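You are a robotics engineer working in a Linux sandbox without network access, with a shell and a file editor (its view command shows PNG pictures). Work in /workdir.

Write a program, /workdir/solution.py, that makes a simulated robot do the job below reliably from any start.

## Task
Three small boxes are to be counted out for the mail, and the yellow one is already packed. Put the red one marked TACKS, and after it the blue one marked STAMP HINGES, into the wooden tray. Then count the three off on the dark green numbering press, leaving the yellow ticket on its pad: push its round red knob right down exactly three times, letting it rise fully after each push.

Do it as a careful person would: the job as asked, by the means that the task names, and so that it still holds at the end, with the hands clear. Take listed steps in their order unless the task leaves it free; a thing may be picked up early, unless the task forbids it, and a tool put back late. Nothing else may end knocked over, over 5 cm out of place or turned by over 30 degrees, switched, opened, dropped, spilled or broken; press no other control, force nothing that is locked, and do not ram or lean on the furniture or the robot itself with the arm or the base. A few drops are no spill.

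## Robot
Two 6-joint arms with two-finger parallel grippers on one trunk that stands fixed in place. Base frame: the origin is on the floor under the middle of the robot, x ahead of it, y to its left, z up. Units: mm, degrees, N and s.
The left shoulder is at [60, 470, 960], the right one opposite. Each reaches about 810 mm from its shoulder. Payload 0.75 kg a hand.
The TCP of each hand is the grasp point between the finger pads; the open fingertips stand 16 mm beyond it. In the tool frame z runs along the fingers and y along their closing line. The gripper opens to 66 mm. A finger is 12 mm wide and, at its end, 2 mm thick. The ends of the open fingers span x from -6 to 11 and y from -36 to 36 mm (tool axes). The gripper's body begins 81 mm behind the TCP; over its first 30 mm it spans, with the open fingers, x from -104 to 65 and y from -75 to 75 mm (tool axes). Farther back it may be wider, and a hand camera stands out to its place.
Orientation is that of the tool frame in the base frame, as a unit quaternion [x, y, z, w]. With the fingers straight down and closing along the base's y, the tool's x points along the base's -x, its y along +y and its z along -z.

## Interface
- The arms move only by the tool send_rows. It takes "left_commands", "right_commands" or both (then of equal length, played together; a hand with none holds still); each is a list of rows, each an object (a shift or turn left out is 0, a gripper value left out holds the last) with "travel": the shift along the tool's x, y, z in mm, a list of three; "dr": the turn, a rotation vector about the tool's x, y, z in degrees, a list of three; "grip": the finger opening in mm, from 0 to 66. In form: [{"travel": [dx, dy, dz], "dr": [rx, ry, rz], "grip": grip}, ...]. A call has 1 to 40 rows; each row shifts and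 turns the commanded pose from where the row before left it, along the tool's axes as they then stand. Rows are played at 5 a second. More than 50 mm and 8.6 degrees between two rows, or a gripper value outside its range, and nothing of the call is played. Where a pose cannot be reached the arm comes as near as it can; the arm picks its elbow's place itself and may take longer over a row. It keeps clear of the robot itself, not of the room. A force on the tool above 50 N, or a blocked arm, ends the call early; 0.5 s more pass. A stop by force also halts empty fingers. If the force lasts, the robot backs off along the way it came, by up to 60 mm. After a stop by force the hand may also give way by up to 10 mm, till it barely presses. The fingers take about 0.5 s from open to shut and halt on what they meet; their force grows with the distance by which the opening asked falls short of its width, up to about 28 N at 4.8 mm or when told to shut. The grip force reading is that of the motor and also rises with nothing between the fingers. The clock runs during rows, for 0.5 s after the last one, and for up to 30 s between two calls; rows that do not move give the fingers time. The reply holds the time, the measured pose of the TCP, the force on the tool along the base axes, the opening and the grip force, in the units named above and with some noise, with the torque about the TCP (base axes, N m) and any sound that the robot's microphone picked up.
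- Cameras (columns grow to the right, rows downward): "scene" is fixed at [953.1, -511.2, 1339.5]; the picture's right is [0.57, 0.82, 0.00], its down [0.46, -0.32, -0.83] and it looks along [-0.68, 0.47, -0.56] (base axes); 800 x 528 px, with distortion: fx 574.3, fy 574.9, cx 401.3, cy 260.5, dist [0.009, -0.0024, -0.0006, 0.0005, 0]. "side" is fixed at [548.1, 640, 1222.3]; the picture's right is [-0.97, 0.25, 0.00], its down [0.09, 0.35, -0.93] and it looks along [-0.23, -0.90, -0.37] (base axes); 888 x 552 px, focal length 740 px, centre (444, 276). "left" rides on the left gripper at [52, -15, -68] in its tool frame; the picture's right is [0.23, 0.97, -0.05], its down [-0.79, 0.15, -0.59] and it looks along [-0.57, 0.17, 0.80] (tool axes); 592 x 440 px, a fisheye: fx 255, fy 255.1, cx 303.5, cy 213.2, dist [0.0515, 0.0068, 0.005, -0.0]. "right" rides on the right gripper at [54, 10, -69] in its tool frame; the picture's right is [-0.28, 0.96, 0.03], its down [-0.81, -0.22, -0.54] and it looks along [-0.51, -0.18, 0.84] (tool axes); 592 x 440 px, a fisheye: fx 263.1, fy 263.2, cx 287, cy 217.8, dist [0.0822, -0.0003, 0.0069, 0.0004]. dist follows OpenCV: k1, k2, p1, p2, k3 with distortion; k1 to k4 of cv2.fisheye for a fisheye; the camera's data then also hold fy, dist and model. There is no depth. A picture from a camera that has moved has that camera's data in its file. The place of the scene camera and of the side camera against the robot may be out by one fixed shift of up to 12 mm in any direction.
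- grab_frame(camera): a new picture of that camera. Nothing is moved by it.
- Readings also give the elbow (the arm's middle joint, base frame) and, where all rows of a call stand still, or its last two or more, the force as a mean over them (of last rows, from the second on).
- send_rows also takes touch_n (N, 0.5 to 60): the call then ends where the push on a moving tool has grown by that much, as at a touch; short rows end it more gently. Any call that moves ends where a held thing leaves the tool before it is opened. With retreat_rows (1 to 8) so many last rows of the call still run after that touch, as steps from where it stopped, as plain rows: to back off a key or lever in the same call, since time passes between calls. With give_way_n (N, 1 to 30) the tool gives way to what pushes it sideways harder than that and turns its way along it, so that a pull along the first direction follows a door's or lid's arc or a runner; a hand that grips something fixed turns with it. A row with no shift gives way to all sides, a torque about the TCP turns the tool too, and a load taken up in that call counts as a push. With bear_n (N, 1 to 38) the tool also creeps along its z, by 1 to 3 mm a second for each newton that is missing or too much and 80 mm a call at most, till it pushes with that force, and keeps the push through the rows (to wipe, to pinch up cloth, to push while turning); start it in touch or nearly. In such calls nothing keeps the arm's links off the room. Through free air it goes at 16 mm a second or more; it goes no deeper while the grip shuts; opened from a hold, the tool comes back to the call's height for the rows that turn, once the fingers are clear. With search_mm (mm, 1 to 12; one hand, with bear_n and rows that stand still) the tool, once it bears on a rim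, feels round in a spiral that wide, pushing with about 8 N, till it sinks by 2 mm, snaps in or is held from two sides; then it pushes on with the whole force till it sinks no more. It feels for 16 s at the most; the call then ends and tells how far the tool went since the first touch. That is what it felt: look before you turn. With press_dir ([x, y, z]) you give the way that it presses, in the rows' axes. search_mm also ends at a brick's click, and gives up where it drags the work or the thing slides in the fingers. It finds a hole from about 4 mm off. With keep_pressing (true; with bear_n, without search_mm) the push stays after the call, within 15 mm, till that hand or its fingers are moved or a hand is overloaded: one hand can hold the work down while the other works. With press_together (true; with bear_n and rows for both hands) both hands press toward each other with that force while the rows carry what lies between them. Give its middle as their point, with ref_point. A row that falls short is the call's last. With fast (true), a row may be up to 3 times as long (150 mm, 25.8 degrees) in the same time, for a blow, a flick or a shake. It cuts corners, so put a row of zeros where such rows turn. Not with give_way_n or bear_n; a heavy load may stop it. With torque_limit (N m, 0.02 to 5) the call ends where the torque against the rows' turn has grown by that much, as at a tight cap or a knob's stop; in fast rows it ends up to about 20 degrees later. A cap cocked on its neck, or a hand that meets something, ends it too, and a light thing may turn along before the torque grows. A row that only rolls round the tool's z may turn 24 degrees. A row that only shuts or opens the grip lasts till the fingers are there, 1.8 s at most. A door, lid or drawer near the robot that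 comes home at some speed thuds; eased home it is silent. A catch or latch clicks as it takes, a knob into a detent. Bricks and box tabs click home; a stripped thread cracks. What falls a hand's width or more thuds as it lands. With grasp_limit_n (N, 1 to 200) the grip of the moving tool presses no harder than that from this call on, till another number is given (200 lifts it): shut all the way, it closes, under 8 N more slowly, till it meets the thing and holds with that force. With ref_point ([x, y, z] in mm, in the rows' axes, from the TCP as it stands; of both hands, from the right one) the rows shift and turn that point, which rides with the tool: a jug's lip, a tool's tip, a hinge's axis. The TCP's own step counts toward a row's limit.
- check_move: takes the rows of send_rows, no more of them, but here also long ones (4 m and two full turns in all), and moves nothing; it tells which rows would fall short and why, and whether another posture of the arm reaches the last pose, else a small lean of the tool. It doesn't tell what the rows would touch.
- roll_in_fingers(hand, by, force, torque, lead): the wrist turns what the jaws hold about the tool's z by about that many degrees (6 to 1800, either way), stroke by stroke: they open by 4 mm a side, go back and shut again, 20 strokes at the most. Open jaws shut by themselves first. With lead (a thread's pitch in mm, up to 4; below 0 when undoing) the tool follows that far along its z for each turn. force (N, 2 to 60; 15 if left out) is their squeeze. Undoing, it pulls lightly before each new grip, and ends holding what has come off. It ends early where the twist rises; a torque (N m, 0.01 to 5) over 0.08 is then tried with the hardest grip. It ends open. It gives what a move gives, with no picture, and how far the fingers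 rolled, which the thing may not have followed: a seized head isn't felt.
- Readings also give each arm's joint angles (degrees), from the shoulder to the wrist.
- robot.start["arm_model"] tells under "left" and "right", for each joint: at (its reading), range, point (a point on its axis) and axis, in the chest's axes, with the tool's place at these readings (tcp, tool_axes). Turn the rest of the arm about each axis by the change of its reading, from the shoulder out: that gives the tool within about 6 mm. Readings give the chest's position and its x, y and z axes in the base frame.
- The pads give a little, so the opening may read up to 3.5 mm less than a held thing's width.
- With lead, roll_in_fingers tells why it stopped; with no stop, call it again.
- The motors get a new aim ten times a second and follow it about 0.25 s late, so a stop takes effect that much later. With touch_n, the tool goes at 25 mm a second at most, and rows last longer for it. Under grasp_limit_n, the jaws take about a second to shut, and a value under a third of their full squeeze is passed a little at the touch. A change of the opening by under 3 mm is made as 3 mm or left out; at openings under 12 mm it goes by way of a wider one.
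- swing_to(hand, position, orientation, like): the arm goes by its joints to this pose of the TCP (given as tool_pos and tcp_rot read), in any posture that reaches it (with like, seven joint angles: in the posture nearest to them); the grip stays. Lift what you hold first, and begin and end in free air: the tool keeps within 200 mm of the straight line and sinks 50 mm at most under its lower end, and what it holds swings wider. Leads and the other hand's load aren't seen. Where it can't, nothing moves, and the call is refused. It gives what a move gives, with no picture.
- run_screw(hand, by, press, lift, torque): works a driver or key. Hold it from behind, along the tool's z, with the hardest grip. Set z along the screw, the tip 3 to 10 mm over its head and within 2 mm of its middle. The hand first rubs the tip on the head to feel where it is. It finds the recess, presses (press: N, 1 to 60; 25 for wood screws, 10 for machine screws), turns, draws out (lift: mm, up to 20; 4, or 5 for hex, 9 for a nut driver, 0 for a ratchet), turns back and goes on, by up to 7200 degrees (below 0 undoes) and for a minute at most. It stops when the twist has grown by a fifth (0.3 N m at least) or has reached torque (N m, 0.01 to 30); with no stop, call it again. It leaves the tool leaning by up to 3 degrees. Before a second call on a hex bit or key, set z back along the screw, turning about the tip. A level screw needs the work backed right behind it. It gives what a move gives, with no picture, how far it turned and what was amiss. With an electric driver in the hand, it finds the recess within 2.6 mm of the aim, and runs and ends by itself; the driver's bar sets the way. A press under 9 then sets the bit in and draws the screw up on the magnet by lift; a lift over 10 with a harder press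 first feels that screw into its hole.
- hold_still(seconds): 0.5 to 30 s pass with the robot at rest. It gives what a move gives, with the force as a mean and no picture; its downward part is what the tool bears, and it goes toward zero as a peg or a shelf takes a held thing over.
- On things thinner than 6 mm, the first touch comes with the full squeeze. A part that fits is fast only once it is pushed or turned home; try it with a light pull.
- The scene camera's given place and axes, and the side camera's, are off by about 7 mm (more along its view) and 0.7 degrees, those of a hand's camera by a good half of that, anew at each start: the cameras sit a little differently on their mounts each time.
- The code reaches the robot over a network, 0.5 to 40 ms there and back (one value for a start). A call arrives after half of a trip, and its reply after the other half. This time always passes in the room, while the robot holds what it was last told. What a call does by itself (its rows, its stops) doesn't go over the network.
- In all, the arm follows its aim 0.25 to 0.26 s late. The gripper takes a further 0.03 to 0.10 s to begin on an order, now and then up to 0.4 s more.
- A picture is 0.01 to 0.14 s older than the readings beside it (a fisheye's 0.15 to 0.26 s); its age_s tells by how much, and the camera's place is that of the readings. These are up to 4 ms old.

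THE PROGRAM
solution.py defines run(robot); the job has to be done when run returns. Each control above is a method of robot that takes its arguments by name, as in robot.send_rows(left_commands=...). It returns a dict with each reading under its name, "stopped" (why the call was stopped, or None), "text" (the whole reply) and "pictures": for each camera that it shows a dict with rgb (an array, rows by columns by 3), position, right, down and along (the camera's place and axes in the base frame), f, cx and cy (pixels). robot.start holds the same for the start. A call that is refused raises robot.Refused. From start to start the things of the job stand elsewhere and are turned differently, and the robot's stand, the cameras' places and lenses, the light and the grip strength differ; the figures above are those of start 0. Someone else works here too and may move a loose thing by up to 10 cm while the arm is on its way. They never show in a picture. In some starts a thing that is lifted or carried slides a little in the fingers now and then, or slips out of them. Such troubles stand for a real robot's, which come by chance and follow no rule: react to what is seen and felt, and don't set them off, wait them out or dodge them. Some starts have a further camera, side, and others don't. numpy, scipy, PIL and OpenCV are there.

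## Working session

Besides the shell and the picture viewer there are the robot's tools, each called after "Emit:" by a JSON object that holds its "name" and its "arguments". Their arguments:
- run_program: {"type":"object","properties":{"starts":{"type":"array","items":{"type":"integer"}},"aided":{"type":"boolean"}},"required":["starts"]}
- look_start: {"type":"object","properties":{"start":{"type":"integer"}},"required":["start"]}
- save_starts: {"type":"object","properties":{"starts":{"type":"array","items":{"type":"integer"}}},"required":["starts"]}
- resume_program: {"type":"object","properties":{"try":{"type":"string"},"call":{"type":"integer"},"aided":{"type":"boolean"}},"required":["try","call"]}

Start 0 reads:
time_s: 0.0
left_tool_pos: [288.6, 32.9, 1076.8]
left_tcp_rot: [0.0, 1.0, 0.007, -0.003]
left_force: [-0.3, 0.3, -0.1]
left_moment: [-0.02, -0.02, -0.01]
left_grip_width: 65.9
left_grasp_force: 0.1
left_joint angles: [62.4, 32.7, 0.0, 38.6, 0.0, 109.6, 62.3]
left_elbow: [157.9, 281.9, 1179.8]
right_tool_pos: [293.9, -360.6, 1140.9]
right_tcp_rot: [-0.001, 1.0, -0.001, -0.003]
right_force: [-0.4, -0.1, -0.3]
right_moment: [-0.05, 0.01, -0.02]
right_grip_width: 65.9
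right_grasp_force: 0.0
right_joint angles: [24.9, -16.9, 0.0, 92.2, 0.2, 105.1, 24.8]
right_elbow: [32.0, -483.0, 1264.0]
chest position: [-0.0, 0.1, 960.0]
chest axes: [[1.0, 0.0, 0.0], [0.0, 1.0, 0.0], [0.0, 0.0, 1.0]]
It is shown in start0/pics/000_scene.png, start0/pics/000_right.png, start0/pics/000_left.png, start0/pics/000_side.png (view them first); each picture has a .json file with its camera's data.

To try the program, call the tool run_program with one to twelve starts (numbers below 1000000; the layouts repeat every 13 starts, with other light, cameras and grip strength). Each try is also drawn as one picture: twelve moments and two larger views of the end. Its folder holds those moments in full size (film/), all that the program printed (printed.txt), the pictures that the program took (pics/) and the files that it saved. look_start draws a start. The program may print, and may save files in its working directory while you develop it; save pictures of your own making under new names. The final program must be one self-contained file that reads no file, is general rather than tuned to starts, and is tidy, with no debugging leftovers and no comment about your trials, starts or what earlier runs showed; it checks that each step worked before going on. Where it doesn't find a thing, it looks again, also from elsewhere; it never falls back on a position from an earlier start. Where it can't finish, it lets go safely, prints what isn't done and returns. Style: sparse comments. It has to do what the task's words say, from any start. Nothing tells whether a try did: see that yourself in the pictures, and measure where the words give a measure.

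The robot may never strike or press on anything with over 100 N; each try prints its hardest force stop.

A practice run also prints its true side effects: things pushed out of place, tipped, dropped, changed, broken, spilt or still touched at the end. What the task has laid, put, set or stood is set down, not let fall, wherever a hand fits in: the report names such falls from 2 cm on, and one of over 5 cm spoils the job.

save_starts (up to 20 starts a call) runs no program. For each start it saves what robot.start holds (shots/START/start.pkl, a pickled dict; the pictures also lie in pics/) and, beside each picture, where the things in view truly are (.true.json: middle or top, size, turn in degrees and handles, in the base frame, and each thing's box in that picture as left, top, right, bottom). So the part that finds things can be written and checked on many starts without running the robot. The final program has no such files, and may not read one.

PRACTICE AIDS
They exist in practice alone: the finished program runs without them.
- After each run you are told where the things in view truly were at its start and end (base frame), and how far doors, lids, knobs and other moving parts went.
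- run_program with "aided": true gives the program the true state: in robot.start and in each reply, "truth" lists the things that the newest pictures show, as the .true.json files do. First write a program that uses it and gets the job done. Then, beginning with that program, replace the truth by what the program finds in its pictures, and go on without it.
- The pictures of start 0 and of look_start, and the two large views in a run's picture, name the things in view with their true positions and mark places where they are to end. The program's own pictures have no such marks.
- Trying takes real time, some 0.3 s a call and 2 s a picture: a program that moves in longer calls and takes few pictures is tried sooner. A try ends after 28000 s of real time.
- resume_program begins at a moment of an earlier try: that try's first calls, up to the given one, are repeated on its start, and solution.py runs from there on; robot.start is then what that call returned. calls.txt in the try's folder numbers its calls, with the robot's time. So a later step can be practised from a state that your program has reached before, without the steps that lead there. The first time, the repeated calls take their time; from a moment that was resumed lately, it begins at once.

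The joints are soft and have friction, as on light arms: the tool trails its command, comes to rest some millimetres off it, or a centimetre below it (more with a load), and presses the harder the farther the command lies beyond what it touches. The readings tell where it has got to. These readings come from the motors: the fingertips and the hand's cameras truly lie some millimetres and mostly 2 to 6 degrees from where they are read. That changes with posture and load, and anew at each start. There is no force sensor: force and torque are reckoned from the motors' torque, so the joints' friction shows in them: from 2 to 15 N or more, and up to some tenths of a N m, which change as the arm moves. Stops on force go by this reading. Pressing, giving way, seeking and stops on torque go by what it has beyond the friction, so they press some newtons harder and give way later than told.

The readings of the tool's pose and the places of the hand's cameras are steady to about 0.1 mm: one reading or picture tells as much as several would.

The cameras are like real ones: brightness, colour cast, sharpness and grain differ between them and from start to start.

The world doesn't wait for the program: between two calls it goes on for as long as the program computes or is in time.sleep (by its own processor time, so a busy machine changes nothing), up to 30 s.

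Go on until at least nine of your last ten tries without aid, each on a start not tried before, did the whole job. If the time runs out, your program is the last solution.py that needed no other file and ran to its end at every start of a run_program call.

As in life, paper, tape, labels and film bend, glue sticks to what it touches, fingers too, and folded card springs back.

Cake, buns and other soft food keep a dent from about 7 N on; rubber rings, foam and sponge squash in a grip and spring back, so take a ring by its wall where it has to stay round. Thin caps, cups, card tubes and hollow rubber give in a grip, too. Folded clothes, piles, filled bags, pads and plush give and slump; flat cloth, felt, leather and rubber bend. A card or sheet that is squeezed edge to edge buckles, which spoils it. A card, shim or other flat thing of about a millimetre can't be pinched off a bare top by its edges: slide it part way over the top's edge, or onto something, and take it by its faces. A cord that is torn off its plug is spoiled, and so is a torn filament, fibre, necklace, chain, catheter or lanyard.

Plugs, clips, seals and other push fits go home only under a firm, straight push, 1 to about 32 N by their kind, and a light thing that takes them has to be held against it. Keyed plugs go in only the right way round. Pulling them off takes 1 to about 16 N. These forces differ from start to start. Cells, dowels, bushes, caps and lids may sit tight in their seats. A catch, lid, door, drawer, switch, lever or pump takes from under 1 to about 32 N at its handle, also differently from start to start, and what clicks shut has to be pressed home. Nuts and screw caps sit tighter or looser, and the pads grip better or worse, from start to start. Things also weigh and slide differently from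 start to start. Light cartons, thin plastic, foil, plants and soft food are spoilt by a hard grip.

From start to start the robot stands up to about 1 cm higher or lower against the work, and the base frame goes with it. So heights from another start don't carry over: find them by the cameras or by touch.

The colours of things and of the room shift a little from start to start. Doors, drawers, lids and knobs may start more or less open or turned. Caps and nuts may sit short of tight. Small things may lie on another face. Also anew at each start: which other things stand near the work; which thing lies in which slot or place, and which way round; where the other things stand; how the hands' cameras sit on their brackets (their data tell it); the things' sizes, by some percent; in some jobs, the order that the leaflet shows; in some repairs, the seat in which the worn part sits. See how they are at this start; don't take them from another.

```bash
cd /workdir; ls -laR . | head -50; for f in start0/pics/*.json; do echo $f; cat $f; echo; done; python3 -c "import sys,numpy,scipy,cv2;print(sys.version,numpy.__version__,scipy.__version__,cv2.__version__)"; nproc; free -g
```

```text
.:
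total 16
drwxr-xr-x  4 agent agent 4096 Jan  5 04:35 .
drwxr-xr-x 22 root  root  4096 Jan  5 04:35 ..
drwxr-xr-x  2 agent agent 4096 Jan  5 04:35 pics
drwxr-xr-x  3 agent agent 4096 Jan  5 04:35 start0

./pics:
total 8
drwxr-xr-x 2 agent agent 4096 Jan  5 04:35 .
drwxr-xr-x 4 agent agent 4096 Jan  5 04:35 ..

./start0:
total 12
drwxr-xr-x 3 agent agent 4096 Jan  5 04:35 .
drwxr-xr-x 4 agent agent 4096 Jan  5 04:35 ..
drwxr-xr-x 2 agent agent 4096 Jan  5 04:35 pics

./start0/pics:
total 1948
drwxr-xr-x 2 agent agent   4096 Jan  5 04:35 .
drwxr-xr-x 3 agent agent   4096 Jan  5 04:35 ..
-rw-r--r-- 1 agent agent    266 Jan  1  1970 000_left.json
-rw-r--r-- 1 agent agent 350220 Jan  1  1970 000_left.png
-rw-r--r-- 1 agent agent    275 Jan  1  1970 000_right.json
-rw-r--r-- 1 agent agent 348088 Jan  1  1970 000_right.png
-rw-r--r-- 1 agent agent    274 Jan  1  1970 000_scene.json
-rw-r--r-- 1 agent agent 499124 Jan  1  1970 000_scene.png
-rw-r--r-- 1 agent agent    195 Jan  1  1970 000_side.json
-rw-r--r-- 1 agent agent 767145 Jan  1  1970 000_side.png
start0/pics/000_left.json
{"position": [238.2, 16.6, 1145.5], "right": [-0.2261, 0.9718, 0.0662], "down": [0.7952, 0.1449, 0.5888], "along": [0.5626, 0.1858, -0.8055], "f": 255.0, "cx": 303.5, "cy": 213.2, "fy": 255.1, "dist": [0.0515, 0.0068, 0.005, -0.0], "model": "fisheye", "age_s": 0.22}
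start0/pics/000_right.json
{"position": [239.7, -350.1, 1209.0], "right": [0.2795, 0.9595, -0.0331], "down": [0.8164, -0.2194, 0.5342], "along": [0.5054, -0.1763, -0.8447], "f": 263.1, "cx": 287.0, "cy": 217.8, "fy": 263.2, "dist": [0.0822, -0.0003, 0.0069, 0.0004], "model": "fisheye", "age_s": 0.174}
start0/pics/000_scene.json
{"position": [953.1, -511.2, 1339.5], "right": [0.5665, 0.8241, 0.0], "down": [0.4587, -0.3154, -0.8307], "along": [-0.6846, 0.4706, -0.5567], "f": 574.3, "cx": 401.3, "cy": 260.5, "fy": 574.9, "dist": [0.009, -0.0024, -0.0006, 0.0005, 0], "model": "radial", "age_s": 0.048}
start0/pics/000_side.json
{"position": [548.1, 640.0, 1222.3], "right": [-0.9681, 0.2508, 0.0], "down": [0.0916, 0.3537, -0.9308], "along": [-0.2334, -0.9011, -0.3654], "f": 739.5, "cx": 444.0, "cy": 276.0, "age_s": 0.02}
3.13.15 (main, Aug  5 2026, 12:25:43) [GCC 15.3.0] 2.3.5 1.16.1 4.12.0
2
               total        used        free      shared  buff/cache   available
Mem:               3           0           3           0           0           3
Swap:              0           0           0
```

View /workdir/start0/pics/000_scene.png

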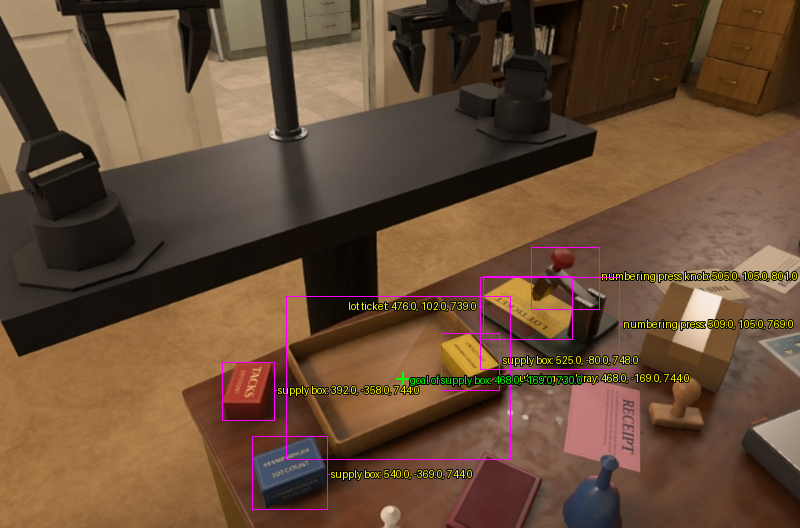

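View /workdir/start0/pics/000_right.png

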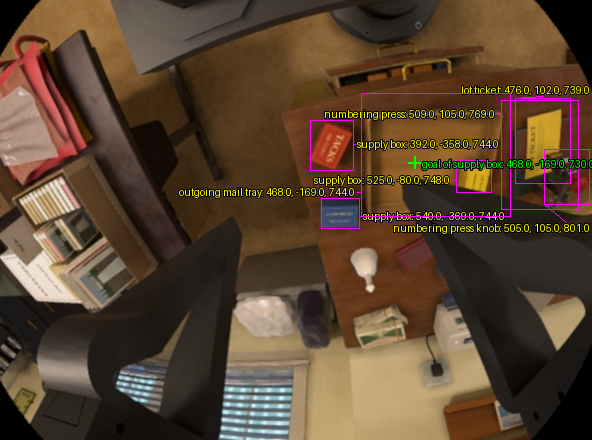

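View /workdir/start0/pics/000_left.png

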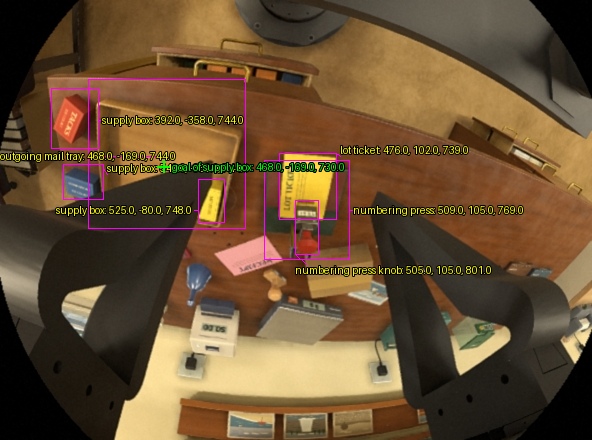

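View /workdir/start0/pics/000_side.png

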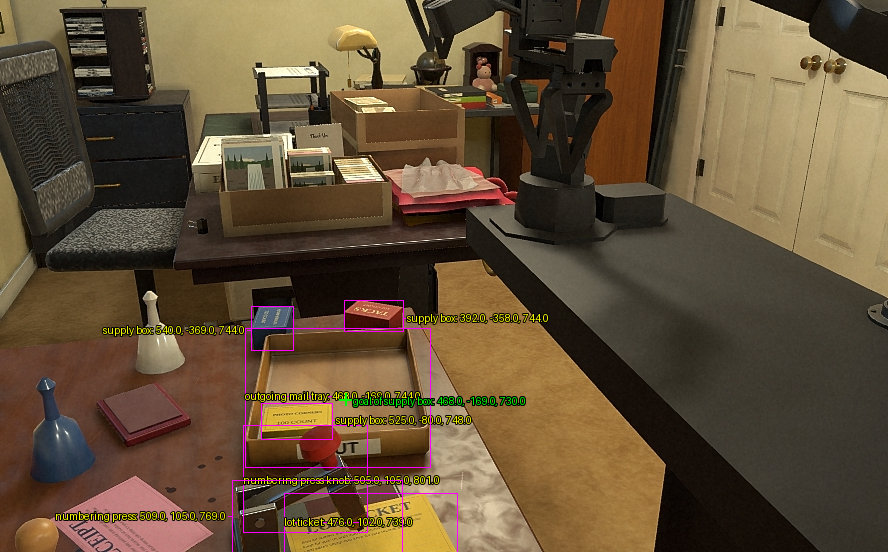

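Emit:
{"name": "save_starts", "arguments": {"starts": [0,1,2,3,4,5,6,7,8,9,10,11,12,13,14,15,16,17,18,19]}}

```text
shots/0: start.pkl, pics/000_scene.true.json, pics/000_right.true.json, pics/000_left.true.json, pics/000_side.true.json
shots/1: start.pkl, pics/000_scene.true.json, pics/000_right.true.json, pics/000_left.true.json, pics/000_side.true.json
shots/2: start.pkl, pics/000_scene.true.json, pics/000_right.true.json, pics/000_left.true.json, pics/000_side.true.json
shots/3: start.pkl, pics/000_scene.true.json, pics/000_right.true.json, pics/000_left.true.json, pics/000_side.true.json
shots/4: start.pkl, pics/000_scene.true.json, pics/000_right.true.json, pics/000_left.true.json, pics/000_side.true.json
shots/5: start.pkl, pics/000_scene.true.json, pics/000_right.true.json, pics/000_left.true.json, pics/000_side.true.json
shots/6: start.pkl, pics/000_scene.true.json, pics/000_right.true.json, pics/000_left.true.json, pics/000_side.true.json
shots/7: start.pkl, pics/000_scene.true.json, pics/000_right.true.json, pics/000_left.true.json, pics/000_side.true.json
shots/8: start.pkl, pics/000_scene.true.json, pics/000_right.true.json, pics/000_left.true.json, pics/000_side.true.json
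shots/9: start.pkl, pics/000_scene.true.json, pics/000_right.true.json, pics/000_left.true.json, pics/000_side.true.json
shots/10: start.pkl, pics/000_scene.true.json, pics/000_right.true.json, pics/000_left.true.json, pics/000_side.true.json
shots/11: start.pkl, pics/000_scene.true.json, pics/000_right.true.json, pics/000_left.true.json, pics/000_side.true.json
shots/12: start.pkl, pics/000_scene.true.json, pics/000_right.true.json, pics/000_left.true.json, pics/000_side.true.json
shots/13: start.pkl, pics/000_scene.true.json, pics/000_right.true.json, pics/000_left.true.json, pics/000_side.true.json
shots/14: start.pkl, pics/000_scene.true.json, pics/000_right.true.json, pics/000_left.true.json, pics/000_side.true.json
shots/15: start.pkl, pics/000_scene.true.json, pics/000_right.true.json, pics/000_left.true.json, pics/000_side.true.json
shots/16: start.pkl, pics/000_scene.true.json, pics/000_right.true.json, pics/000_left.true.json, pics/000_side.true.json
shots/17: start.pkl, pics/000_scene.true.json, pics/000_right.true.json, pics/000_left.true.json, pics/000_side.true.json
shots/18: start.pkl, pics/000_scene.true.json, pics/000_right.true.json, pics/000_left.true.json, pics/000_side.true.json
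shots/19: start.pkl, pics/000_scene.true.json, pics/000_right.true.json, pics/000_left.true.json, pics/000_side.true.json
```

```bash
cd /workdir; ls shots/0 shots/0/pics; cat shots/0/pics/000_scene.true.json; echo; cat shots/0/pics/000_left.true.json; python3 -c "
import pickle
d=pickle.load(open('shots/0/start.pkl','rb'))
for k,v in d.items():
    if k=='pictures':
        for c,p in v.items(): print(c,{a:(b if a!='rgb' else b.shape) for a,b in p.items()})
    else: print(k,repr(v))
"
```

```text
shots/0:
pics
start.pkl

shots/0/pics:
000_left.json
000_left.png
000_left.true.json
000_right.json
000_right.png
000_right.true.json
000_scene.json
000_scene.png
000_scene.true.json
000_side.json
000_side.png
000_side.true.json
{"time_s": 0.0, "things": [{"name": "supply box", "centre": [392.0, -358.0, 744.0], "size": [75.0, 50.0, 35.0], "yaw": -36.0, "tilt": 0, "foot_top_z": [726.0, 761.0], "box": [222, 362, 274, 420]}, {"name": "outgoing mail tray", "top": [468.0, -169.0, 730.0], "size": [188.0, 248.0], "yaw": 173.0}, {"name": "supply box", "centre": [540.0, -369.0, 744.0], "size": [75.0, 50.0, 35.0], "yaw": 80.0, "tilt": 0, "foot_top_z": [726.0, 761.0], "box": [252, 436, 327, 509]}, {"name": "numbering press knob", "centre": [505.0, 105.0, 801.0], "handles": [[517.0, 106.0, 862.0]], "moves": "turns", "axis": [0.1, -0.99, 0.0], "pivot": [571.0, 111.0, 801.0], "now": -0.0, "shut_open": [0.0, 18.0], "box": [531, 247, 599, 309]}, {"name": "lot ticket", "centre": [476.0, 102.0, 739.0], "size": [140.0, 90.0, 2.0], "yaw": -174.0, "tilt": 0, "foot_top_z": [738.0, 740.0], "box": [483, 276, 572, 339]}, {"name": "numbering press", "centre": [509.0, 105.0, 769.0], "size": [152.0, 165.0, 86.0], "yaw": -84.0, "tilt": 0, "foot_top_z": [726.0, 812.0], "box": [480, 277, 619, 369]}, {"name":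 "supply box", "centre": [525.0, -80.0, 748.0], "size": [75.0, 50.0, 35.0], "yaw": 173.0, "tilt": 0, "foot_top_z": [730.0, 765.0], "box": [441, 333, 499, 390]}, {"name": "outgoing mail tray", "centre": [468.0, -169.0, 744.0], "size": [200.0, 260.0, 35.0], "yaw": 173.0, "tilt": 0, "foot_top_z": [726.0, 761.0], "box": [286, 296, 510, 459]}]}
{"time_s": 0.0, "things": [{"name": "supply box", "centre": [392.0, -358.0, 744.0], "size": [75.0, 50.0, 35.0], "yaw": -36.0, "tilt": 0, "foot_top_z": [726.0, 761.0], "box": [51, 88, 98, 148]}, {"name": "outgoing mail tray", "top": [468.0, -169.0, 730.0], "size": [188.0, 248.0], "yaw": 173.0}, {"name": "supply box", "centre": [540.0, -369.0, 744.0], "size": [75.0, 50.0, 35.0], "yaw": 80.0, "tilt": 0, "foot_top_z": [726.0, 761.0], "box": [63, 164, 103, 199]}, {"name": "numbering press knob", "centre": [505.0, 105.0, 801.0], "handles": [[517.0, 106.0, 862.0]], "moves": "turns", "axis": [0.1, -0.99, 0.0], "pivot": [571.0, 111.0, 801.0], "now": -0.0, "shut_open": [0.0, 18.0], "box": [295, 200, 318, 254]}, {"name": "lot ticket", "centre": [476.0, 102.0, 739.0], "size": [140.0, 90.0, 2.0], "yaw": -174.0, "tilt": 0, "foot_top_z": [738.0, 740.0], "box": [279, 153, 336, 219]}, {"name": "numbering press", "centre": [509.0, 105.0, 769.0], "size": [152.0, 165.0, 86.0], "yaw": -84.0, "tilt": 0, "foot_top_z": [726.0, 812.0], "box": [264, 160, 349, 259]}, {"name": "supply box", "centre": [525.0, -80.0, 748.0], "size": [75.0, 50.0, 35.0], "yaw": 173.0, "tilt": 0, "foot_top_z": [730.0, 765.0], "box": [198, 179, 224, 222]}, {"name": "outgoing mail tray", "centre": [468.0, -169.0, 744.0], "size": [200.0, 260.0, 35.0], "yaw": 173.0, "tilt": 0, "foot_top_z": [726.0, 761.0], "box": [88, 79, 245, 228]}]}stopped None
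text 'time_s: 0.0\nleft_tool_pos: [288.6, 32.9, 1076.8]\nleft_tcp_rot: [0.0, 1.0, 0.007, -0.003]\nleft_force: [-0.3, 0.3, -0.1]\nleft_moment: [-0.02, -0.02, -0.01]\nleft_grip_width: 65.9\nleft_grasp_force: 0.1\nleft_joint angles: [62.4, 32.7, 0.0, 38.6, 0.0, 109.6, 62.3]\nleft_elbow: [157.9, 281.9, 1179.8]\nright_tool_pos: [293.9, -360.6, 1140.9]\nright_tcp_rot: [-0.001, 1.0, -0.001, -0.003]\nright_force: [-0.4, -0.1, -0.3]\nright_moment: [-0.05, 0.01, -0.02]\nright_grip_width: 65.9\nright_grasp_force: 0.0\nright_joint angles: [24.9, -16.9, 0.0, 92.2, 0.2, 105.1, 24.8]\nright_elbow: [32.0, -483.0, 1264.0]\nchest position: [-0.0, 0.1, 960.0]\nchest axes: [[1.0, 0.0, 0.0], [0.0, 1.0, 0.0], [0.0, 0.0, 1.0]]'
time_s 0.0
left_tool_pos [288.6, 32.9, 1076.8]
left_tcp_rot [0.0, 1.0, 0.007, -0.003]
left_force [-0.3, 0.3, -0.1]
left_moment [-0.02, -0.02, -0.01]
left_grip_width 65.9
left_grasp_force 0.1
left_joint angles [62.4, 32.7, 0.0, 38.6, 0.0, 109.6, 62.3]
left_elbow [157.9, 281.9, 1179.8]
right_tool_pos [293.9, -360.6, 1140.9]
right_tcp_rot [-0.001, 1.0, -0.001, -0.003]
right_force [-0.4, -0.1, -0.3]
right_moment [-0.05, 0.01, -0.02]
right_grip_width 65.9
right_grasp_force 0.0
right_joint angles [24.9, -16.9, 0.0, 92.2, 0.2, 105.1, 24.8]
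right_elbow [32.0, -483.0, 1264.0]
chest position [-0.0, 0.1, 960.0]
chest axes [[1.0, 0.0, 0.0], [0.0, 1.0, 0.0], [0.0, 0.0, 1.0]]
scene {'position': array([ 953.1, -511.2, 1339.5]), 'right': array([0.5665, 0.8241, 0.    ]), 'down': array([ 0.4587, -0.3154, -0.8307]), 'along': array([-0.6846,  0.4706, -0.5567]), 'f': 574.3, 'cx': 401.3, 'cy': 260.5, 'fy': 574.9, 'dist': array([ 0.009 , -0.0024, -0.0006,  0.0005,  0.    ]), 'model': 'radial', 'age_s': 0.048, 'rgb': (528, 800, 3)}
right {'position': array([ 239.7, -350.1, 1209. ]), 'right': array([ 0.2795,  0.9595, -0.0331]), 'down': array([ 0.8164, -0.2194,  0.5342]), 'along': array([ 0.5054, -0.1763, -0.8447]), 'f': 263.1, 'cx': 287.0, 'cy': 217.8, 'fy': 263.2, 'dist': array([ 0.0822, -0.0003,  0.0069,  0.0004]), 'model': 'fisheye', 'age_s': 0.174, 'rgb': (440, 592, 3)}
left {'position': array([ 238.2,   16.6, 1145.5]), 'right': array([-0.2261,  0.9718,  0.0662]), 'down': array([0.7952, 0.1449, 0.5888]), 'along': array([ 0.5626,  0.1858, -0.8055]), 'f': 255.0, 'cx': 303.5, 'cy': 213.2, 'fy': 255.1, 'dist': array([ 0.0515,  0.0068,  0.005 , -0.    ]), 'model': 'fisheye', 'age_s': 0.22, 'rgb': (440, 592, 3)}
side {'position': array([ 548.1,  640. , 1222.3]), 'right': array([-0.9681,  0.2508,  0.    ]), 'down': array([ 0.0916,  0.3537, -0.9308]), 'along': array([-0.2334, -0.9011, -0.3654]), 'f': 739.5, 'cx': 444.0, 'cy': 276.0, 'age_s': 0.02, 'rgb': (552, 888, 3)}
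arm_model {'left': {'at': [62.37, 32.72, 0.0, 38.59, 0.05, 109.63, 62.32], 'range': [[-175.0, 175.0], [-104.0, 70.0], [0.0, 0.0], [2.0, 178.0], [-175.0, 175.0], [-105.0, 126.0], [-175.0, 175.0]], 'point': [[60.0, 470.0, -48.1], [60.0, 470.0, 0.0], [60.0, 470.0, 0.0], [158.4, 282.0, 220.2], [246.3, 114.1, 284.3], [290.2, 30.2, 316.4], [289.3, 31.7, 211.7]], 'axis': [[0.0, 0.0, -1.0], [0.886, 0.4637, 0.0], [0.0, 0.0, 0.0], [0.886, 0.4637, 0.0], [-0.4392, 0.8392, -0.3205], [0.8861, 0.4635, -0.0008], [0.0083, -0.0141, 0.9999]], 'slides': [False, False, False, False, False, False, False], 'tcp': [288.6, 33.0, 116.7], 'tool_axes': [[-1.0, 0.0003, 0.0075], [0.0004, 0.9999, 0.0141], [-0.0075, 0.0141, -0.9999]]}, 'right': {'at': [24.94, -16.94, 0.0, 92.25, 0.15, 105.13, 24.83], 'range': [[-175.0, 175.0], [-104.0, 70.0], [0.0, 0.0], [2.0, 178.0], [-175.0, 175.0], [-105.0, 126.0], [-175.0, 175.0]], 'point': [[60.0, -470.0, -48.0], [60.0, -470.0, 0.0], [60.0, -470.0, 0.0], [32.4, -482.8, 304.3], [207.8, -401.3, 355.0], [295.6, -360.5, 380.4], [294.7, -360.6, 275.7]], 'axis': [[0.0, 0.0, 1.0], [-0.4216, 0.9068, 0.0], [0.0, 0.0, 0.0], [-0.4216, 0.9068, 0.0], [0.8771, 0.4079, 0.2535], [-0.4222, 0.9065, 0.0025], [-0.008, -0.0009, -1.0]], 'slides': [False, False, False, False, False, False, False], 'tcp': [294.0, -360.7, 180.7], 'tool_axes': [[-1.0, -0.0018, 0.0072], [-0.0018, 1.0, -0.0009], [-0.0072, -0.0009, -1.0]]}}
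```

```bash
cd /workdir; mkdir -p dev view; cat > dev/mont.py <<'E'
import pickle,sys,cv2,numpy as np
def load(s): return pickle.load(open(f'/workdir/shots/{s}/start.pkl','rb'))
def mont(ims,cols,out,scale=1):
    ims=[cv2.resize(i,None,fx=scale,fy=scale,interpolation=cv2.INTER_AREA if scale<1 else cv2.INTER_CUBIC) for i in ims]
    h=max(i.shape[0] for i in ims);w=max(i.shape[1] for i in ims)
    rows=(len(ims)+cols-1)//cols
    M=np.zeros((rows*h,cols*w,3),np.uint8)
    for k,i in enumerate(ims):
        M[k//cols*h:k//cols*h+i.shape[0],k%cols*w:k%cols*w+i.shape[1]]=i
    cv2.imwrite(out,M[...,::-1])
if __name__=='__main__':
    cam=sys.argv[1]; ss=[int(x) for x in sys.argv[4:]]
    ims=[]
    for s in ss:
        i=load(s)['pictures'][cam]['rgb'].copy()
        cv2.putText(i,str(s),(10,30),0,1,(255,255,0),2); ims.append(i)
    mont(ims,int(sys.argv[2]),'/workdir/view/m.png',float(sys.argv[3]))
E
python3 dev/mont.py scene 2 1 1 2 3 4 5 6; cp view/m.png view/m1.png; python3 dev/mont.py scene 2 1 7 8 9 10 11 12; cp view/m.png view/m2.png
python3 -c "
import json,pickle
for s in range(20):
    t=json.load(open(f'shots/{s}/pics/000_scene.true.json'))['things']
    d=pickle.load(open(f'shots/{s}/start.pkl','rb'))
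    print(s,d['left_tool_pos'],d['right_tool_pos'],d['pictures']['scene']['position'],list(d['pictures']))
    for x in t:
        if 'top' in x: continue
        print('   ',x['name'][:22],x.get('centre'),x.get('size'),x.get('yaw'),x.get('tilt'),x.get('foot_top_z',''),x.get('handles',''),x.get('pivot',''),x.get('shut_open',''))
"
```

```text
0 [288.6, 32.9, 1076.8] [293.9, -360.6, 1140.9] [ 953.1 -511.2 1339.5] ['scene', 'right', 'left', 'side']
    supply box [392.0, -358.0, 744.0] [75.0, 50.0, 35.0] -36.0 0 [726.0, 761.0]   
    supply box [540.0, -369.0, 744.0] [75.0, 50.0, 35.0] 80.0 0 [726.0, 761.0]   
    numbering press knob [505.0, 105.0, 801.0] None None None  [[517.0, 106.0, 862.0]] [571.0, 111.0, 801.0] [0.0, 18.0]
    lot ticket [476.0, 102.0, 739.0] [140.0, 90.0, 2.0] -174.0 0 [738.0, 740.0]   
    numbering press [509.0, 105.0, 769.0] [152.0, 165.0, 86.0] -84.0 0 [726.0, 812.0]   
    supply box [525.0, -80.0, 748.0] [75.0, 50.0, 35.0] 173.0 0 [730.0, 765.0]   
    outgoing mail tray [468.0, -169.0, 744.0] [200.0, 260.0, 35.0] 173.0 0 [726.0, 761.0]   
1 [324.5, 142.6, 1050.6] [360.9, -211.7, 1062.8] [ 917.1 -461.  1375.1] ['scene', 'right', 'left', 'side']
    supply box [324.0, -172.0, 741.0] [75.0, 50.0, 35.0] -95.0 0 [723.0, 758.0]   
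    supply box [629.0, -237.0, 741.0] [75.0, 50.0, 35.0] -3.0 0 [723.0, 758.0]   
    numbering press knob [498.0, 266.0, 798.0] None None None  [[510.0, 268.0, 859.0]] [564.0, 273.0, 798.0] [0.0, 18.0]
    supply box [521.0, 120.0, 745.0] [75.0, 50.0, 35.0] -165.0 0 [727.0, 762.0]   
    lot ticket [468.0, 263.0, 736.0] [140.0, 90.0, 2.0] -174.0 0 [735.0, 737.0]   
    numbering press [501.0, 267.0, 766.0] [152.0, 165.0, 86.0] -84.0 0 [723.0, 809.0]   
    outgoing mail tray [502.0, 16.0, 741.0] [200.0, 260.0, 35.0] -165.0 0 [723.0, 758.0]   
2 [352.8, 30.3, 1011.7] [357.6, -372.0, 1056.5] [ 843.5 -652.7 1890.8] ['scene', 'right', 'left', 'side']
    supply box [342.0, -356.0, 742.0] [75.0, 50.0, 35.0] 146.0 0 [724.0, 759.0]   
    supply box [570.0, -387.0, 742.0] [75.0, 50.0, 35.0] 95.0 0 [724.0, 759.0]   
    numbering press knob [476.0, 146.0, 800.0] None None None  [[487.0, 153.0, 860.0]] [533.0, 180.0, 799.0] [0.0, 18.0]
    supply box [445.0, -25.0, 746.0] [75.0, 50.0, 35.0] -166.0 0 [728.0, 763.0]   
    lot ticket [451.0, 131.0, 737.0] [140.0, 90.0, 2.0] -149.0 0 [736.0, 738.0]   
    outgoing mail tray [423.0, -128.0, 742.0] [200.0, 260.0, 35.0] -166.0 0 [724.0, 759.0]   
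    numbering press [479.0, 148.0, 767.0] [152.0, 165.0, 86.0] -59.0 0 [724.0, 810.0]   
    receipt card [640.0, 17.0, 725.0] [140.0, 90.0, 2.0] -109.0 0 [724.0, 726.0]   
    ink pad [645.0, -160.0, 731.0] [110.0, 76.0, 14.0] -85.0 0 [724.0, 738.0]   
3 [290.5, 16.4, 1060.8] [331.7, -361.6, 1048.9] [ 894.4 -344.6 1515.9] ['scene', 'right', 'left', 'side']
    supply box [348.0, -383.0, 745.0] [75.0, 50.0, 35.0] -121.0 0 [728.0, 763.0]   
    supply box [595.0, -327.0, 745.0] [75.0, 50.0, 35.0] -9.0 0 [728.0, 763.0]   
    numbering press knob [473.0, 102.0, 803.0] None None None  [[486.0, 102.0, 864.0]] [539.0, 100.0, 803.0] [0.0, 18.0]
    supply box [454.0, -60.0, 749.0] [75.0, 50.0, 35.0] -166.0 0 [732.0, 767.0]   
    lot ticket [443.0, 103.0, 741.0] [140.0, 90.0, 2.0] 178.0 0 [740.0, 742.0]   
    outgoing mail tray [433.0, -163.0, 745.0] [200.0, 260.0, 35.0] -166.0 0 [728.0, 763.0]   
    numbering press [477.0, 102.0, 771.0] [152.0, 165.0, 86.0] -92.0 0 [728.0, 814.0]   
4 [290.3, 8.5, 1026.0] [294.1, -298.0, 1137.3] [ 728.3 -376.  1596. ] ['scene', 'right', 'left', 'side']
    supply box [386.0, -344.0, 756.0] [75.0, 50.0, 35.0] 39.0 0 [738.0, 773.0]   
    supply box [501.0, -308.0, 756.0] [75.0, 50.0, 35.0] -68.0 0 [738.0, 773.0]   
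    numbering press knob [435.0, 157.0, 813.0] None None None  [[448.0, 158.0, 874.0]] [502.0, 159.0, 813.0] [0.0, 18.0]
    supply box [446.0, -4.0, 760.0] [75.0, 50.0, 35.0] -172.0 0 [742.0, 777.0]   
    outgoing mail tray [415.0, -105.0, 756.0] [200.0, 260.0, 35.0] -172.0 0 [738.0, 773.0]   
    lot ticket [406.0, 156.0, 751.0] [140.0, 90.0, 2.0] -178.0 0 [750.0, 752.0]   
    numbering press [439.0, 157.0, 781.0] [152.0, 165.0, 86.0] -88.0 0 [738.0, 824.0]   
    receipt card [571.0, 48.0, 739.0] [140.0, 90.0, 2.0] -90.0 0 [738.0, 740.0]   
5 [352.9, 27.8, 1008.7] [375.1, -337.4, 1082.8] [ 578.9  531.6 1507.1] ['scene', 'right', 'left', 'side']
    supply box [639.0, -257.0, 739.0] [75.0, 50.0, 35.0] -81.0 0 [722.0, 757.0]   
    supply box [499.0, -349.0, 739.0] [75.0, 50.0, 35.0] -72.0 0 [722.0, 757.0]   
    numbering press knob [466.0, 178.0, 797.0] None None None  [[477.0, 183.0, 858.0]] [527.0, 204.0, 797.0] [0.0, 18.0]
    supply box [507.0, -2.0, 743.0] [75.0, 50.0, 35.0] 179.0 0 [726.0, 761.0]   
    lot ticket [439.0, 166.0, 735.0] [140.0, 90.0, 2.0] -156.0 0 [734.0, 735.0]   
    outgoing mail tray [460.0, -96.0, 739.0] [200.0, 260.0, 35.0] 179.0 0 [722.0, 757.0]   
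    numbering press [470.0, 179.0, 765.0] [152.0, 165.0, 86.0] -66.0 0 [722.0, 808.0]   
    receipt card [629.0, 80.0, 723.0] [140.0, 90.0, 2.0] -88.0 0 [722.0, 723.0]   
    ink pad [666.0, -110.0, 729.0] [110.0, 76.0, 14.0] -76.0 0 [722.0, 736.0]   
6 [354.0, 15.9, 1009.1] [350.8, -361.8, 1043.0] [ 678.6 -491.2 1515.7] ['scene', 'right', 'left', 'side']
    supply box [425.0, -307.0, 740.0] [75.0, 50.0, 35.0] -161.0 0 [722.0, 757.0]   
    supply box [310.0, -364.0, 740.0] [75.0, 50.0, 35.0] 150.0 0 [722.0, 757.0]   
    numbering press knob [411.0, 203.0, 797.0] None None None  [[423.0, 203.0, 858.0]] [477.0, 201.0, 797.0] [0.0, 18.0]
    supply box [429.0, 69.0, 744.0] [75.0, 50.0, 35.0] -180.0 0 [726.0, 761.0]   
    outgoing mail tray [385.0, -26.0, 740.0] [200.0, 260.0, 35.0] -180.0 0 [722.0, 757.0]   
    lot ticket [381.0, 205.0, 735.0] [140.0, 90.0, 2.0] 178.0 0 [734.0, 736.0]   
    numbering press [414.0, 203.0, 765.0] [152.0, 165.0, 86.0] -92.0 0 [722.0, 808.0]   
    receipt card [570.0, 79.0, 723.0] [140.0, 90.0, 2.0] -69.0 0 [722.0, 724.0]   
    book [653.0, -305.0, 840.0] [44.0, 155.0, 235.0] -150.0 0 [722.0, 957.0]   
    ink pad [591.0, -98.0, 729.0] [110.0, 76.0, 14.0] -126.0 0 [722.0, 736.0]   
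    small parcel [614.0, 273.0, 752.0] [150.0, 110.0, 60.0] -106.0 0 [722.0, 782.0]   
7 [335.1, 115.4, 1009.3] [327.1, -133.9, 1010.3] [ 722.   606.9 1371. ] ['scene', 'right', 'left', 'side']
    supply box [336.0, -98.0, 739.0] [75.0, 50.0, 35.0] 90.0 0 [721.0, 756.0]   
    supply box [423.0, -226.0, 739.0] [75.0, 50.0, 35.0] -73.0 0 [721.0, 756.0]   
    numbering press knob [498.0, 285.0, 796.0] None None None  [[510.0, 287.0, 857.0]] [563.0, 298.0, 796.0] [0.0, 18.0]
    supply box [501.0, 136.0, 743.0] [75.0, 50.0, 35.0] -174.0 0 [725.0, 760.0]   
    outgoing mail tray [467.0, 37.0, 739.0] [200.0, 260.0, 35.0] -174.0 0 [721.0, 756.0]   
    lot ticket [469.0, 279.0, 734.0] [140.0, 90.0, 2.0] -168.0 0 [733.0, 735.0]   
    numbering press [502.0, 285.0, 764.0] [152.0, 165.0, 86.0] -78.0 0 [721.0, 807.0]   
    receipt card [660.0, 157.0, 722.0] [140.0, 90.0, 2.0] -109.0 0 [721.0, 723.0]   
8 [348.9, 61.8, 1020.2] [279.8, -217.2, 1142.5] [ 344.9 -709.7 1474.5] ['scene', 'right', 'left', 'side']
    supply box [634.0, -306.0, 750.0] [75.0, 50.0, 35.0] 173.0 0 [733.0, 768.0]   
    supply box [441.0, -365.0, 750.0] [75.0, 50.0, 35.0] 146.0 0 [733.0, 768.0]   
    numbering press knob [534.0, 163.0, 808.0] None None None  [[546.0, 163.0, 868.0]] [600.0, 159.0, 808.0] [0.0, 18.0]
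    supply box [525.0, 15.0, 754.0] [75.0, 50.0, 35.0] 175.0 0 [737.0, 772.0]   
    outgoing mail tray [471.0, -75.0, 750.0] [200.0, 260.0, 35.0] 175.0 0 [733.0, 768.0]   
    lot ticket [504.0, 165.0, 745.0] [140.0, 90.0, 2.0] 176.0 0 [745.0, 746.0]   
    numbering press [537.0, 163.0, 776.0] [152.0, 165.0, 86.0] -94.0 0 [733.0, 819.0]   
    receipt card [661.0, 48.0, 733.0] [140.0, 90.0, 2.0] -94.0 0 [733.0, 734.0]   
    cassette case [583.0, 362.0, 787.0] [17.0, 70.0, 109.0] -94.0 0 [733.0, 842.0]   
9 [289.7, 12.3, 1042.4] [277.3, -221.1, 1145.5] [ 855.1 -464.  1442.3] ['scene', 'right', 'left', 'side']
    supply box [320.0, -290.0, 751.0] [75.0, 50.0, 35.0] -28.0 0 [734.0, 769.0]   
    supply box [571.0, -301.0, 751.0] [75.0, 50.0, 35.0] 138.0 0 [734.0, 769.0]   
    numbering press knob [442.0, 149.0, 809.0] None None None  [[454.0, 147.0, 870.0]] [507.0, 136.0, 809.0] [0.0, 18.0]
    lot ticket [413.0, 155.0, 747.0] [140.0, 90.0, 2.0] 169.0 0 [746.0, 747.0]   
    supply box [491.0, -9.0, 755.0] [75.0, 50.0, 35.0] 177.0 0 [738.0, 773.0]   
    outgoing mail tray [441.0, -102.0, 751.0] [200.0, 260.0, 35.0] 177.0 0 [734.0, 769.0]   
    numbering press [446.0, 148.0, 777.0] [152.0, 165.0, 86.0] -101.0 0 [734.0, 820.0]   
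10 [352.3, 42.5, 1022.9] [355.2, -221.2, 1065.1] [ 780.7 -404.1 1598.8] ['scene', 'right', 'left', 'side']
    supply box [352.0, -236.0, 753.0] [75.0, 50.0, 35.0] 172.0 0 [736.0, 771.0]   
    supply box [567.0, -338.0, 753.0] [75.0, 50.0, 35.0] 80.0 0 [736.0, 771.0]   
    numbering press knob [472.0, 209.0, 811.0] None None None  [[479.0, 219.0, 871.0]] [510.0, 262.0, 811.0] [0.0, 18.0]
    supply box [496.0, 35.0, 757.0] [75.0, 50.0, 35.0] 175.0 0 [740.0, 775.0]   
    outgoing mail tray [442.0, -56.0, 753.0] [200.0, 260.0, 35.0] 175.0 0 [736.0, 771.0]   
    lot ticket [455.0, 184.0, 748.0] [140.0, 90.0, 2.0] -126.0 0 [748.0, 749.0]   
    numbering press [474.0, 212.0, 779.0] [152.0, 165.0, 86.0] -36.0 0 [736.0, 822.0]   
    receipt card [632.0, 85.0, 736.0] [140.0, 90.0, 2.0] -69.0 0 [736.0, 737.0]   
    ink pad [649.0, -82.0, 743.0] [110.0, 76.0, 14.0] -85.0 0 [736.0, 750.0]   
    void stamp [701.0, 122.0, 775.0] [62.0, 32.0, 78.0] -98.0 0 [736.0, 814.0] [[701.0, 122.0, 796.0]]  
11 [289.8, 1.9, 1012.2] [282.3, -214.5, 1142.6] [ 707.2 -579.5 1421.1] ['scene', 'right', 'left', 'side']
    supply box [296.0, -353.0, 743.0] [75.0, 50.0, 35.0] 9.0 0 [725.0, 760.0]   
    supply box [505.0, -276.0, 743.0] [75.0, 50.0, 35.0] -1.0 0 [725.0, 760.0]   
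    numbering press knob [359.0, 196.0, 800.0] None None None  [[371.0, 196.0, 861.0]] [425.0, 198.0, 800.0] [0.0, 18.0]
    supply box [384.0, 29.0, 747.0] [75.0, 50.0, 35.0] -173.0 0 [729.0, 764.0]   
    outgoing mail tray [351.0, -70.0, 743.0] [200.0, 260.0, 35.0] -173.0 0 [725.0, 760.0]   
    lot ticket [329.0, 195.0, 738.0] [140.0, 90.0, 2.0] -178.0 0 [737.0, 739.0]   
    numbering press [362.0, 196.0, 768.0] [152.0, 165.0, 86.0] -88.0 0 [725.0, 811.0]   
    receipt card [526.0, 91.0, 726.0] [140.0, 90.0, 2.0] -62.0 0 [725.0, 727.0]   
    ink pad [558.0, -82.0, 732.0] [110.0, 76.0, 14.0] -50.0 0 [725.0, 739.0]   
    void stamp [640.0, 90.0, 764.0] [62.0, 32.0, 78.0] -76.0 0 [725.0, 803.0] [[640.0, 90.0, 786.0]]  
12 [289.7, 9.3, 1023.8] [272.4, -226.8, 1156.5] [ 835.7 -328.9 1605.1] ['scene', 'right', 'left', 'side']
    supply box [472.0, -323.0, 755.0] [75.0, 50.0, 35.0] -98.0 0 [737.0, 772.0]   
    supply box [649.0, -304.0, 755.0] [75.0, 50.0, 35.0] 68.0 0 [737.0, 772.0]   
    numbering press knob [495.0, 126.0, 812.0] None None None  [[508.0, 127.0, 873.0]] [562.0, 129.0, 812.0] [0.0, 18.0]
    lot ticket [466.0, 125.0, 750.0] [140.0, 90.0, 2.0] -178.0 0 [749.0, 751.0]   
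    supply box [538.0, -4.0, 759.0] [75.0, 50.0, 35.0] -179.0 0 [741.0, 776.0]   
    outgoing mail tray [495.0, -100.0, 755.0] [200.0, 260.0, 35.0] -179.0 0 [737.0, 772.0]   
    numbering press [499.0, 126.0, 780.0] [152.0, 165.0, 86.0] -88.0 0 [737.0, 823.0]   
13 [289.1, -22.8, 1013.0] [420.7, -395.8, 1079.2] [ 955.7 -267.8 1485.1] ['scene', 'right', 'left', 'side']
    supply box [392.0, -358.0, 744.0] [75.0, 50.0, 35.0] -36.0 0 [726.0, 761.0]   
    supply box [540.0, -369.0, 744.0] [75.0, 50.0, 35.0] 80.0 0 [726.0, 761.0]   
    numbering press knob [505.0, 105.0, 801.0] None None None  [[517.0, 106.0, 862.0]] [571.0, 111.0, 801.0] [0.0, 18.0]
    lot ticket [476.0, 101.0, 739.0] [140.0, 90.0, 2.0] -174.0 0 [738.0, 740.0]   
    supply box [525.0, -81.0, 748.0] [75.0, 50.0, 35.0] 173.0 0 [730.0, 765.0]   
    outgoing mail tray [468.0, -169.0, 744.0] [200.0, 260.0, 35.0] 173.0 0 [726.0, 761.0]   
    numbering press [509.0, 105.0, 769.0] [152.0, 165.0, 86.0] -84.0 0 [726.0, 812.0]   
    china bell [696.0, -330.0, 779.0] [66.0, 66.0, 106.0] 121.0 0 [726.0, 832.0]   
14 [273.4, 97.0, 1084.3] [312.1, -167.9, 1049.5] [ 846.3 -390.8 1509.5] ['scene', 'right', 'left', 'side']
    supply box [324.0, -172.0, 741.0] [75.0, 50.0, 35.0] -95.0 0 [723.0, 758.0]   
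    supply box [629.0, -237.0, 741.0] [75.0, 50.0, 35.0] -3.0 0 [723.0, 758.0]   
    numbering press knob [498.0, 266.0, 798.0] None None None  [[510.0, 268.0, 859.0]] [564.0, 273.0, 798.0] [0.0, 18.0]
    outgoing mail tray [502.0, 16.0, 741.0] [200.0, 260.0, 35.0] -165.0 0 [723.0, 758.0]   
    supply box [521.0, 120.0, 745.0] [75.0, 50.0, 35.0] -165.0 0 [727.0, 762.0]   
    lot ticket [468.0, 263.0, 736.0] [140.0, 90.0, 2.0] -174.0 0 [735.0, 737.0]   
    numbering press [501.0, 267.0, 766.0] [152.0, 165.0, 86.0] -84.0 0 [723.0, 809.0]   
15 [287.1, 36.8, 1039.9] [437.7, -387.4, 1034.7] [ 279.8 -830.3 1347.5] ['scene', 'right', 'left', 'side']
    supply box [342.0, -356.0, 742.0] [75.0, 50.0, 35.0] 146.0 0 [724.0, 759.0]   
    supply box [570.0, -387.0, 742.0] [75.0, 50.0, 35.0] 95.0 0 [724.0, 759.0]   
    numbering press knob [476.0, 146.0, 800.0] None None None  [[487.0, 153.0, 860.0]] [533.0, 180.0, 799.0] [0.0, 18.0]
    supply box [445.0, -25.0, 746.0] [75.0, 50.0, 35.0] -166.0 0 [728.0, 763.0]   
    lot ticket [451.0, 131.0, 737.0] [140.0, 90.0, 2.0] -149.0 0 [736.0, 738.0]   
    outgoing mail tray [423.0, -128.0, 742.0] [200.0, 260.0, 35.0] -166.0 0 [724.0, 759.0]   
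    numbering press [479.0, 148.0, 767.0] [152.0, 165.0, 86.0] -59.0 0 [724.0, 810.0]   
    ink pad [645.0, -160.0, 731.0] [110.0, 76.0, 14.0] -85.0 0 [724.0, 738.0]   
16 [289.9, -19.9, 1014.5] [336.8, -380.4, 1135.4] [ 730.4  395.  1452.9] ['scene', 'right', 'left', 'side']
    supply box [348.0, -383.0, 745.0] [75.0, 50.0, 35.0] -121.0 0 [728.0, 763.0]   
    supply box [595.0, -327.0, 745.0] [75.0, 50.0, 35.0] -9.0 0 [728.0, 763.0]   
    numbering press knob [473.0, 102.0, 803.0] None None None  [[486.0, 102.0, 864.0]] [539.0, 100.0, 803.0] [0.0, 18.0]
    supply box [454.0, -60.0, 749.0] [75.0, 50.0, 35.0] -166.0 0 [732.0, 767.0]   
    lot ticket [443.0, 103.0, 741.0] [140.0, 90.0, 2.0] 178.0 0 [740.0, 742.0]   
    outgoing mail tray [433.0, -163.0, 745.0] [200.0, 260.0, 35.0] -166.0 0 [728.0, 763.0]   
    numbering press [477.0, 102.0, 771.0] [152.0, 165.0, 86.0] -92.0 0 [728.0, 814.0]   
17 [290.2, -0.1, 1025.9] [304.5, -287.3, 1125.7] [ 917.5 -948.7 2106.8] ['scene', 'right', 'left', 'side']
    supply box [386.0, -344.0, 756.0] [75.0, 50.0, 35.0] 39.0 0 [738.0, 773.0]   
    supply box [501.0, -308.0, 756.0] [75.0, 50.0, 35.0] -68.0 0 [738.0, 773.0]   
    numbering press knob [435.0, 157.0, 813.0] None None None  [[448.0, 158.0, 874.0]] [502.0, 159.0, 813.0] [0.0, 18.0]
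    supply box [446.0, -4.0, 760.0] [75.0, 50.0, 35.0] -172.0 0 [742.0, 777.0]   
    outgoing mail tray [415.0, -105.0, 756.0] [200.0, 260.0, 35.0] -172.0 0 [738.0, 773.0]   
    lot ticket [406.0, 156.0, 751.0] [140.0, 90.0, 2.0] -178.0 0 [750.0, 752.0]   
    numbering press [439.0, 157.0, 781.0] [152.0, 165.0, 86.0] -88.0 0 [738.0, 824.0]   
    receipt card [571.0, 48.0, 739.0] [140.0, 90.0, 2.0] -90.0 0 [738.0, 740.0]   
18 [284.7, 55.4, 1066.0] [318.7, -271.6, 1117.8] [1022.9 -496.7 1364.5] ['scene', 'right', 'left', 'side']
    supply box [639.0, -257.0, 739.0] [75.0, 50.0, 35.0] -81.0 0 [722.0, 757.0]   
    supply box [499.0, -349.0, 739.0] [75.0, 50.0, 35.0] -72.0 0 [722.0, 757.0]   
    numbering press knob [466.0, 178.0, 797.0] None None None  [[477.0, 183.0, 858.0]] [527.0, 205.0, 797.0] [0.0, 18.0]
    lot ticket [439.0, 166.0, 735.0] [140.0, 90.0, 2.0] -156.0 0 [734.0, 735.0]   
    supply box [507.0, -2.0, 743.0] [75.0, 50.0, 35.0] 179.0 0 [726.0, 761.0]   
    numbering press [470.0, 179.0, 765.0] [152.0, 165.0, 86.0] -66.0 0 [722.0, 808.0]   
    outgoing mail tray [460.0, -96.0, 739.0] [200.0, 260.0, 35.0] 179.0 0 [722.0, 757.0]   
19 [353.6, 18.7, 1009.0] [327.0, -260.7, 1106.9] [ 400.6 -736.2 1392.7] ['scene', 'right', 'left', 'side']
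    supply box [426.0, -307.0, 740.0] [75.0, 50.0, 35.0] -161.0 0 [722.0, 757.0]   
    supply box [310.0, -364.0, 740.0] [75.0, 50.0, 35.0] 150.0 0 [722.0, 757.0]   
    numbering press knob [411.0, 203.0, 797.0] None None None  [[423.0, 203.0, 858.0]] [477.0, 201.0, 797.0] [0.0, 18.0]
    supply box [429.0, 69.0, 744.0] [75.0, 50.0, 35.0] -180.0 0 [726.0, 761.0]   
    outgoing mail tray [385.0, -26.0, 740.0] [200.0, 260.0, 35.0] -180.0 0 [722.0, 757.0]   
    lot ticket [381.0, 205.0, 735.0] [140.0, 90.0, 2.0] 178.0 0 [734.0, 736.0]   
    numbering press [414.0, 203.0, 765.0] [152.0, 165.0, 86.0] -92.0 0 [722.0, 808.0]   
    receipt card [570.0, 79.0, 723.0] [140.0, 90.0, 2.0] -69.0 0 [722.0, 724.0]   
    ink pad [591.0, -98.0, 729.0] [110.0, 76.0, 14.0] -126.0 0 [722.0, 736.0]   
    book [653.0, -305.0, 840.0] [44.0, 155.0, 235.0] -150.0 0 [722.0, 957.0]   
    small parcel [614.0, 273.0, 752.0] [150.0, 110.0, 60.0] -106.0 0 [722.0, 782.0]   
```

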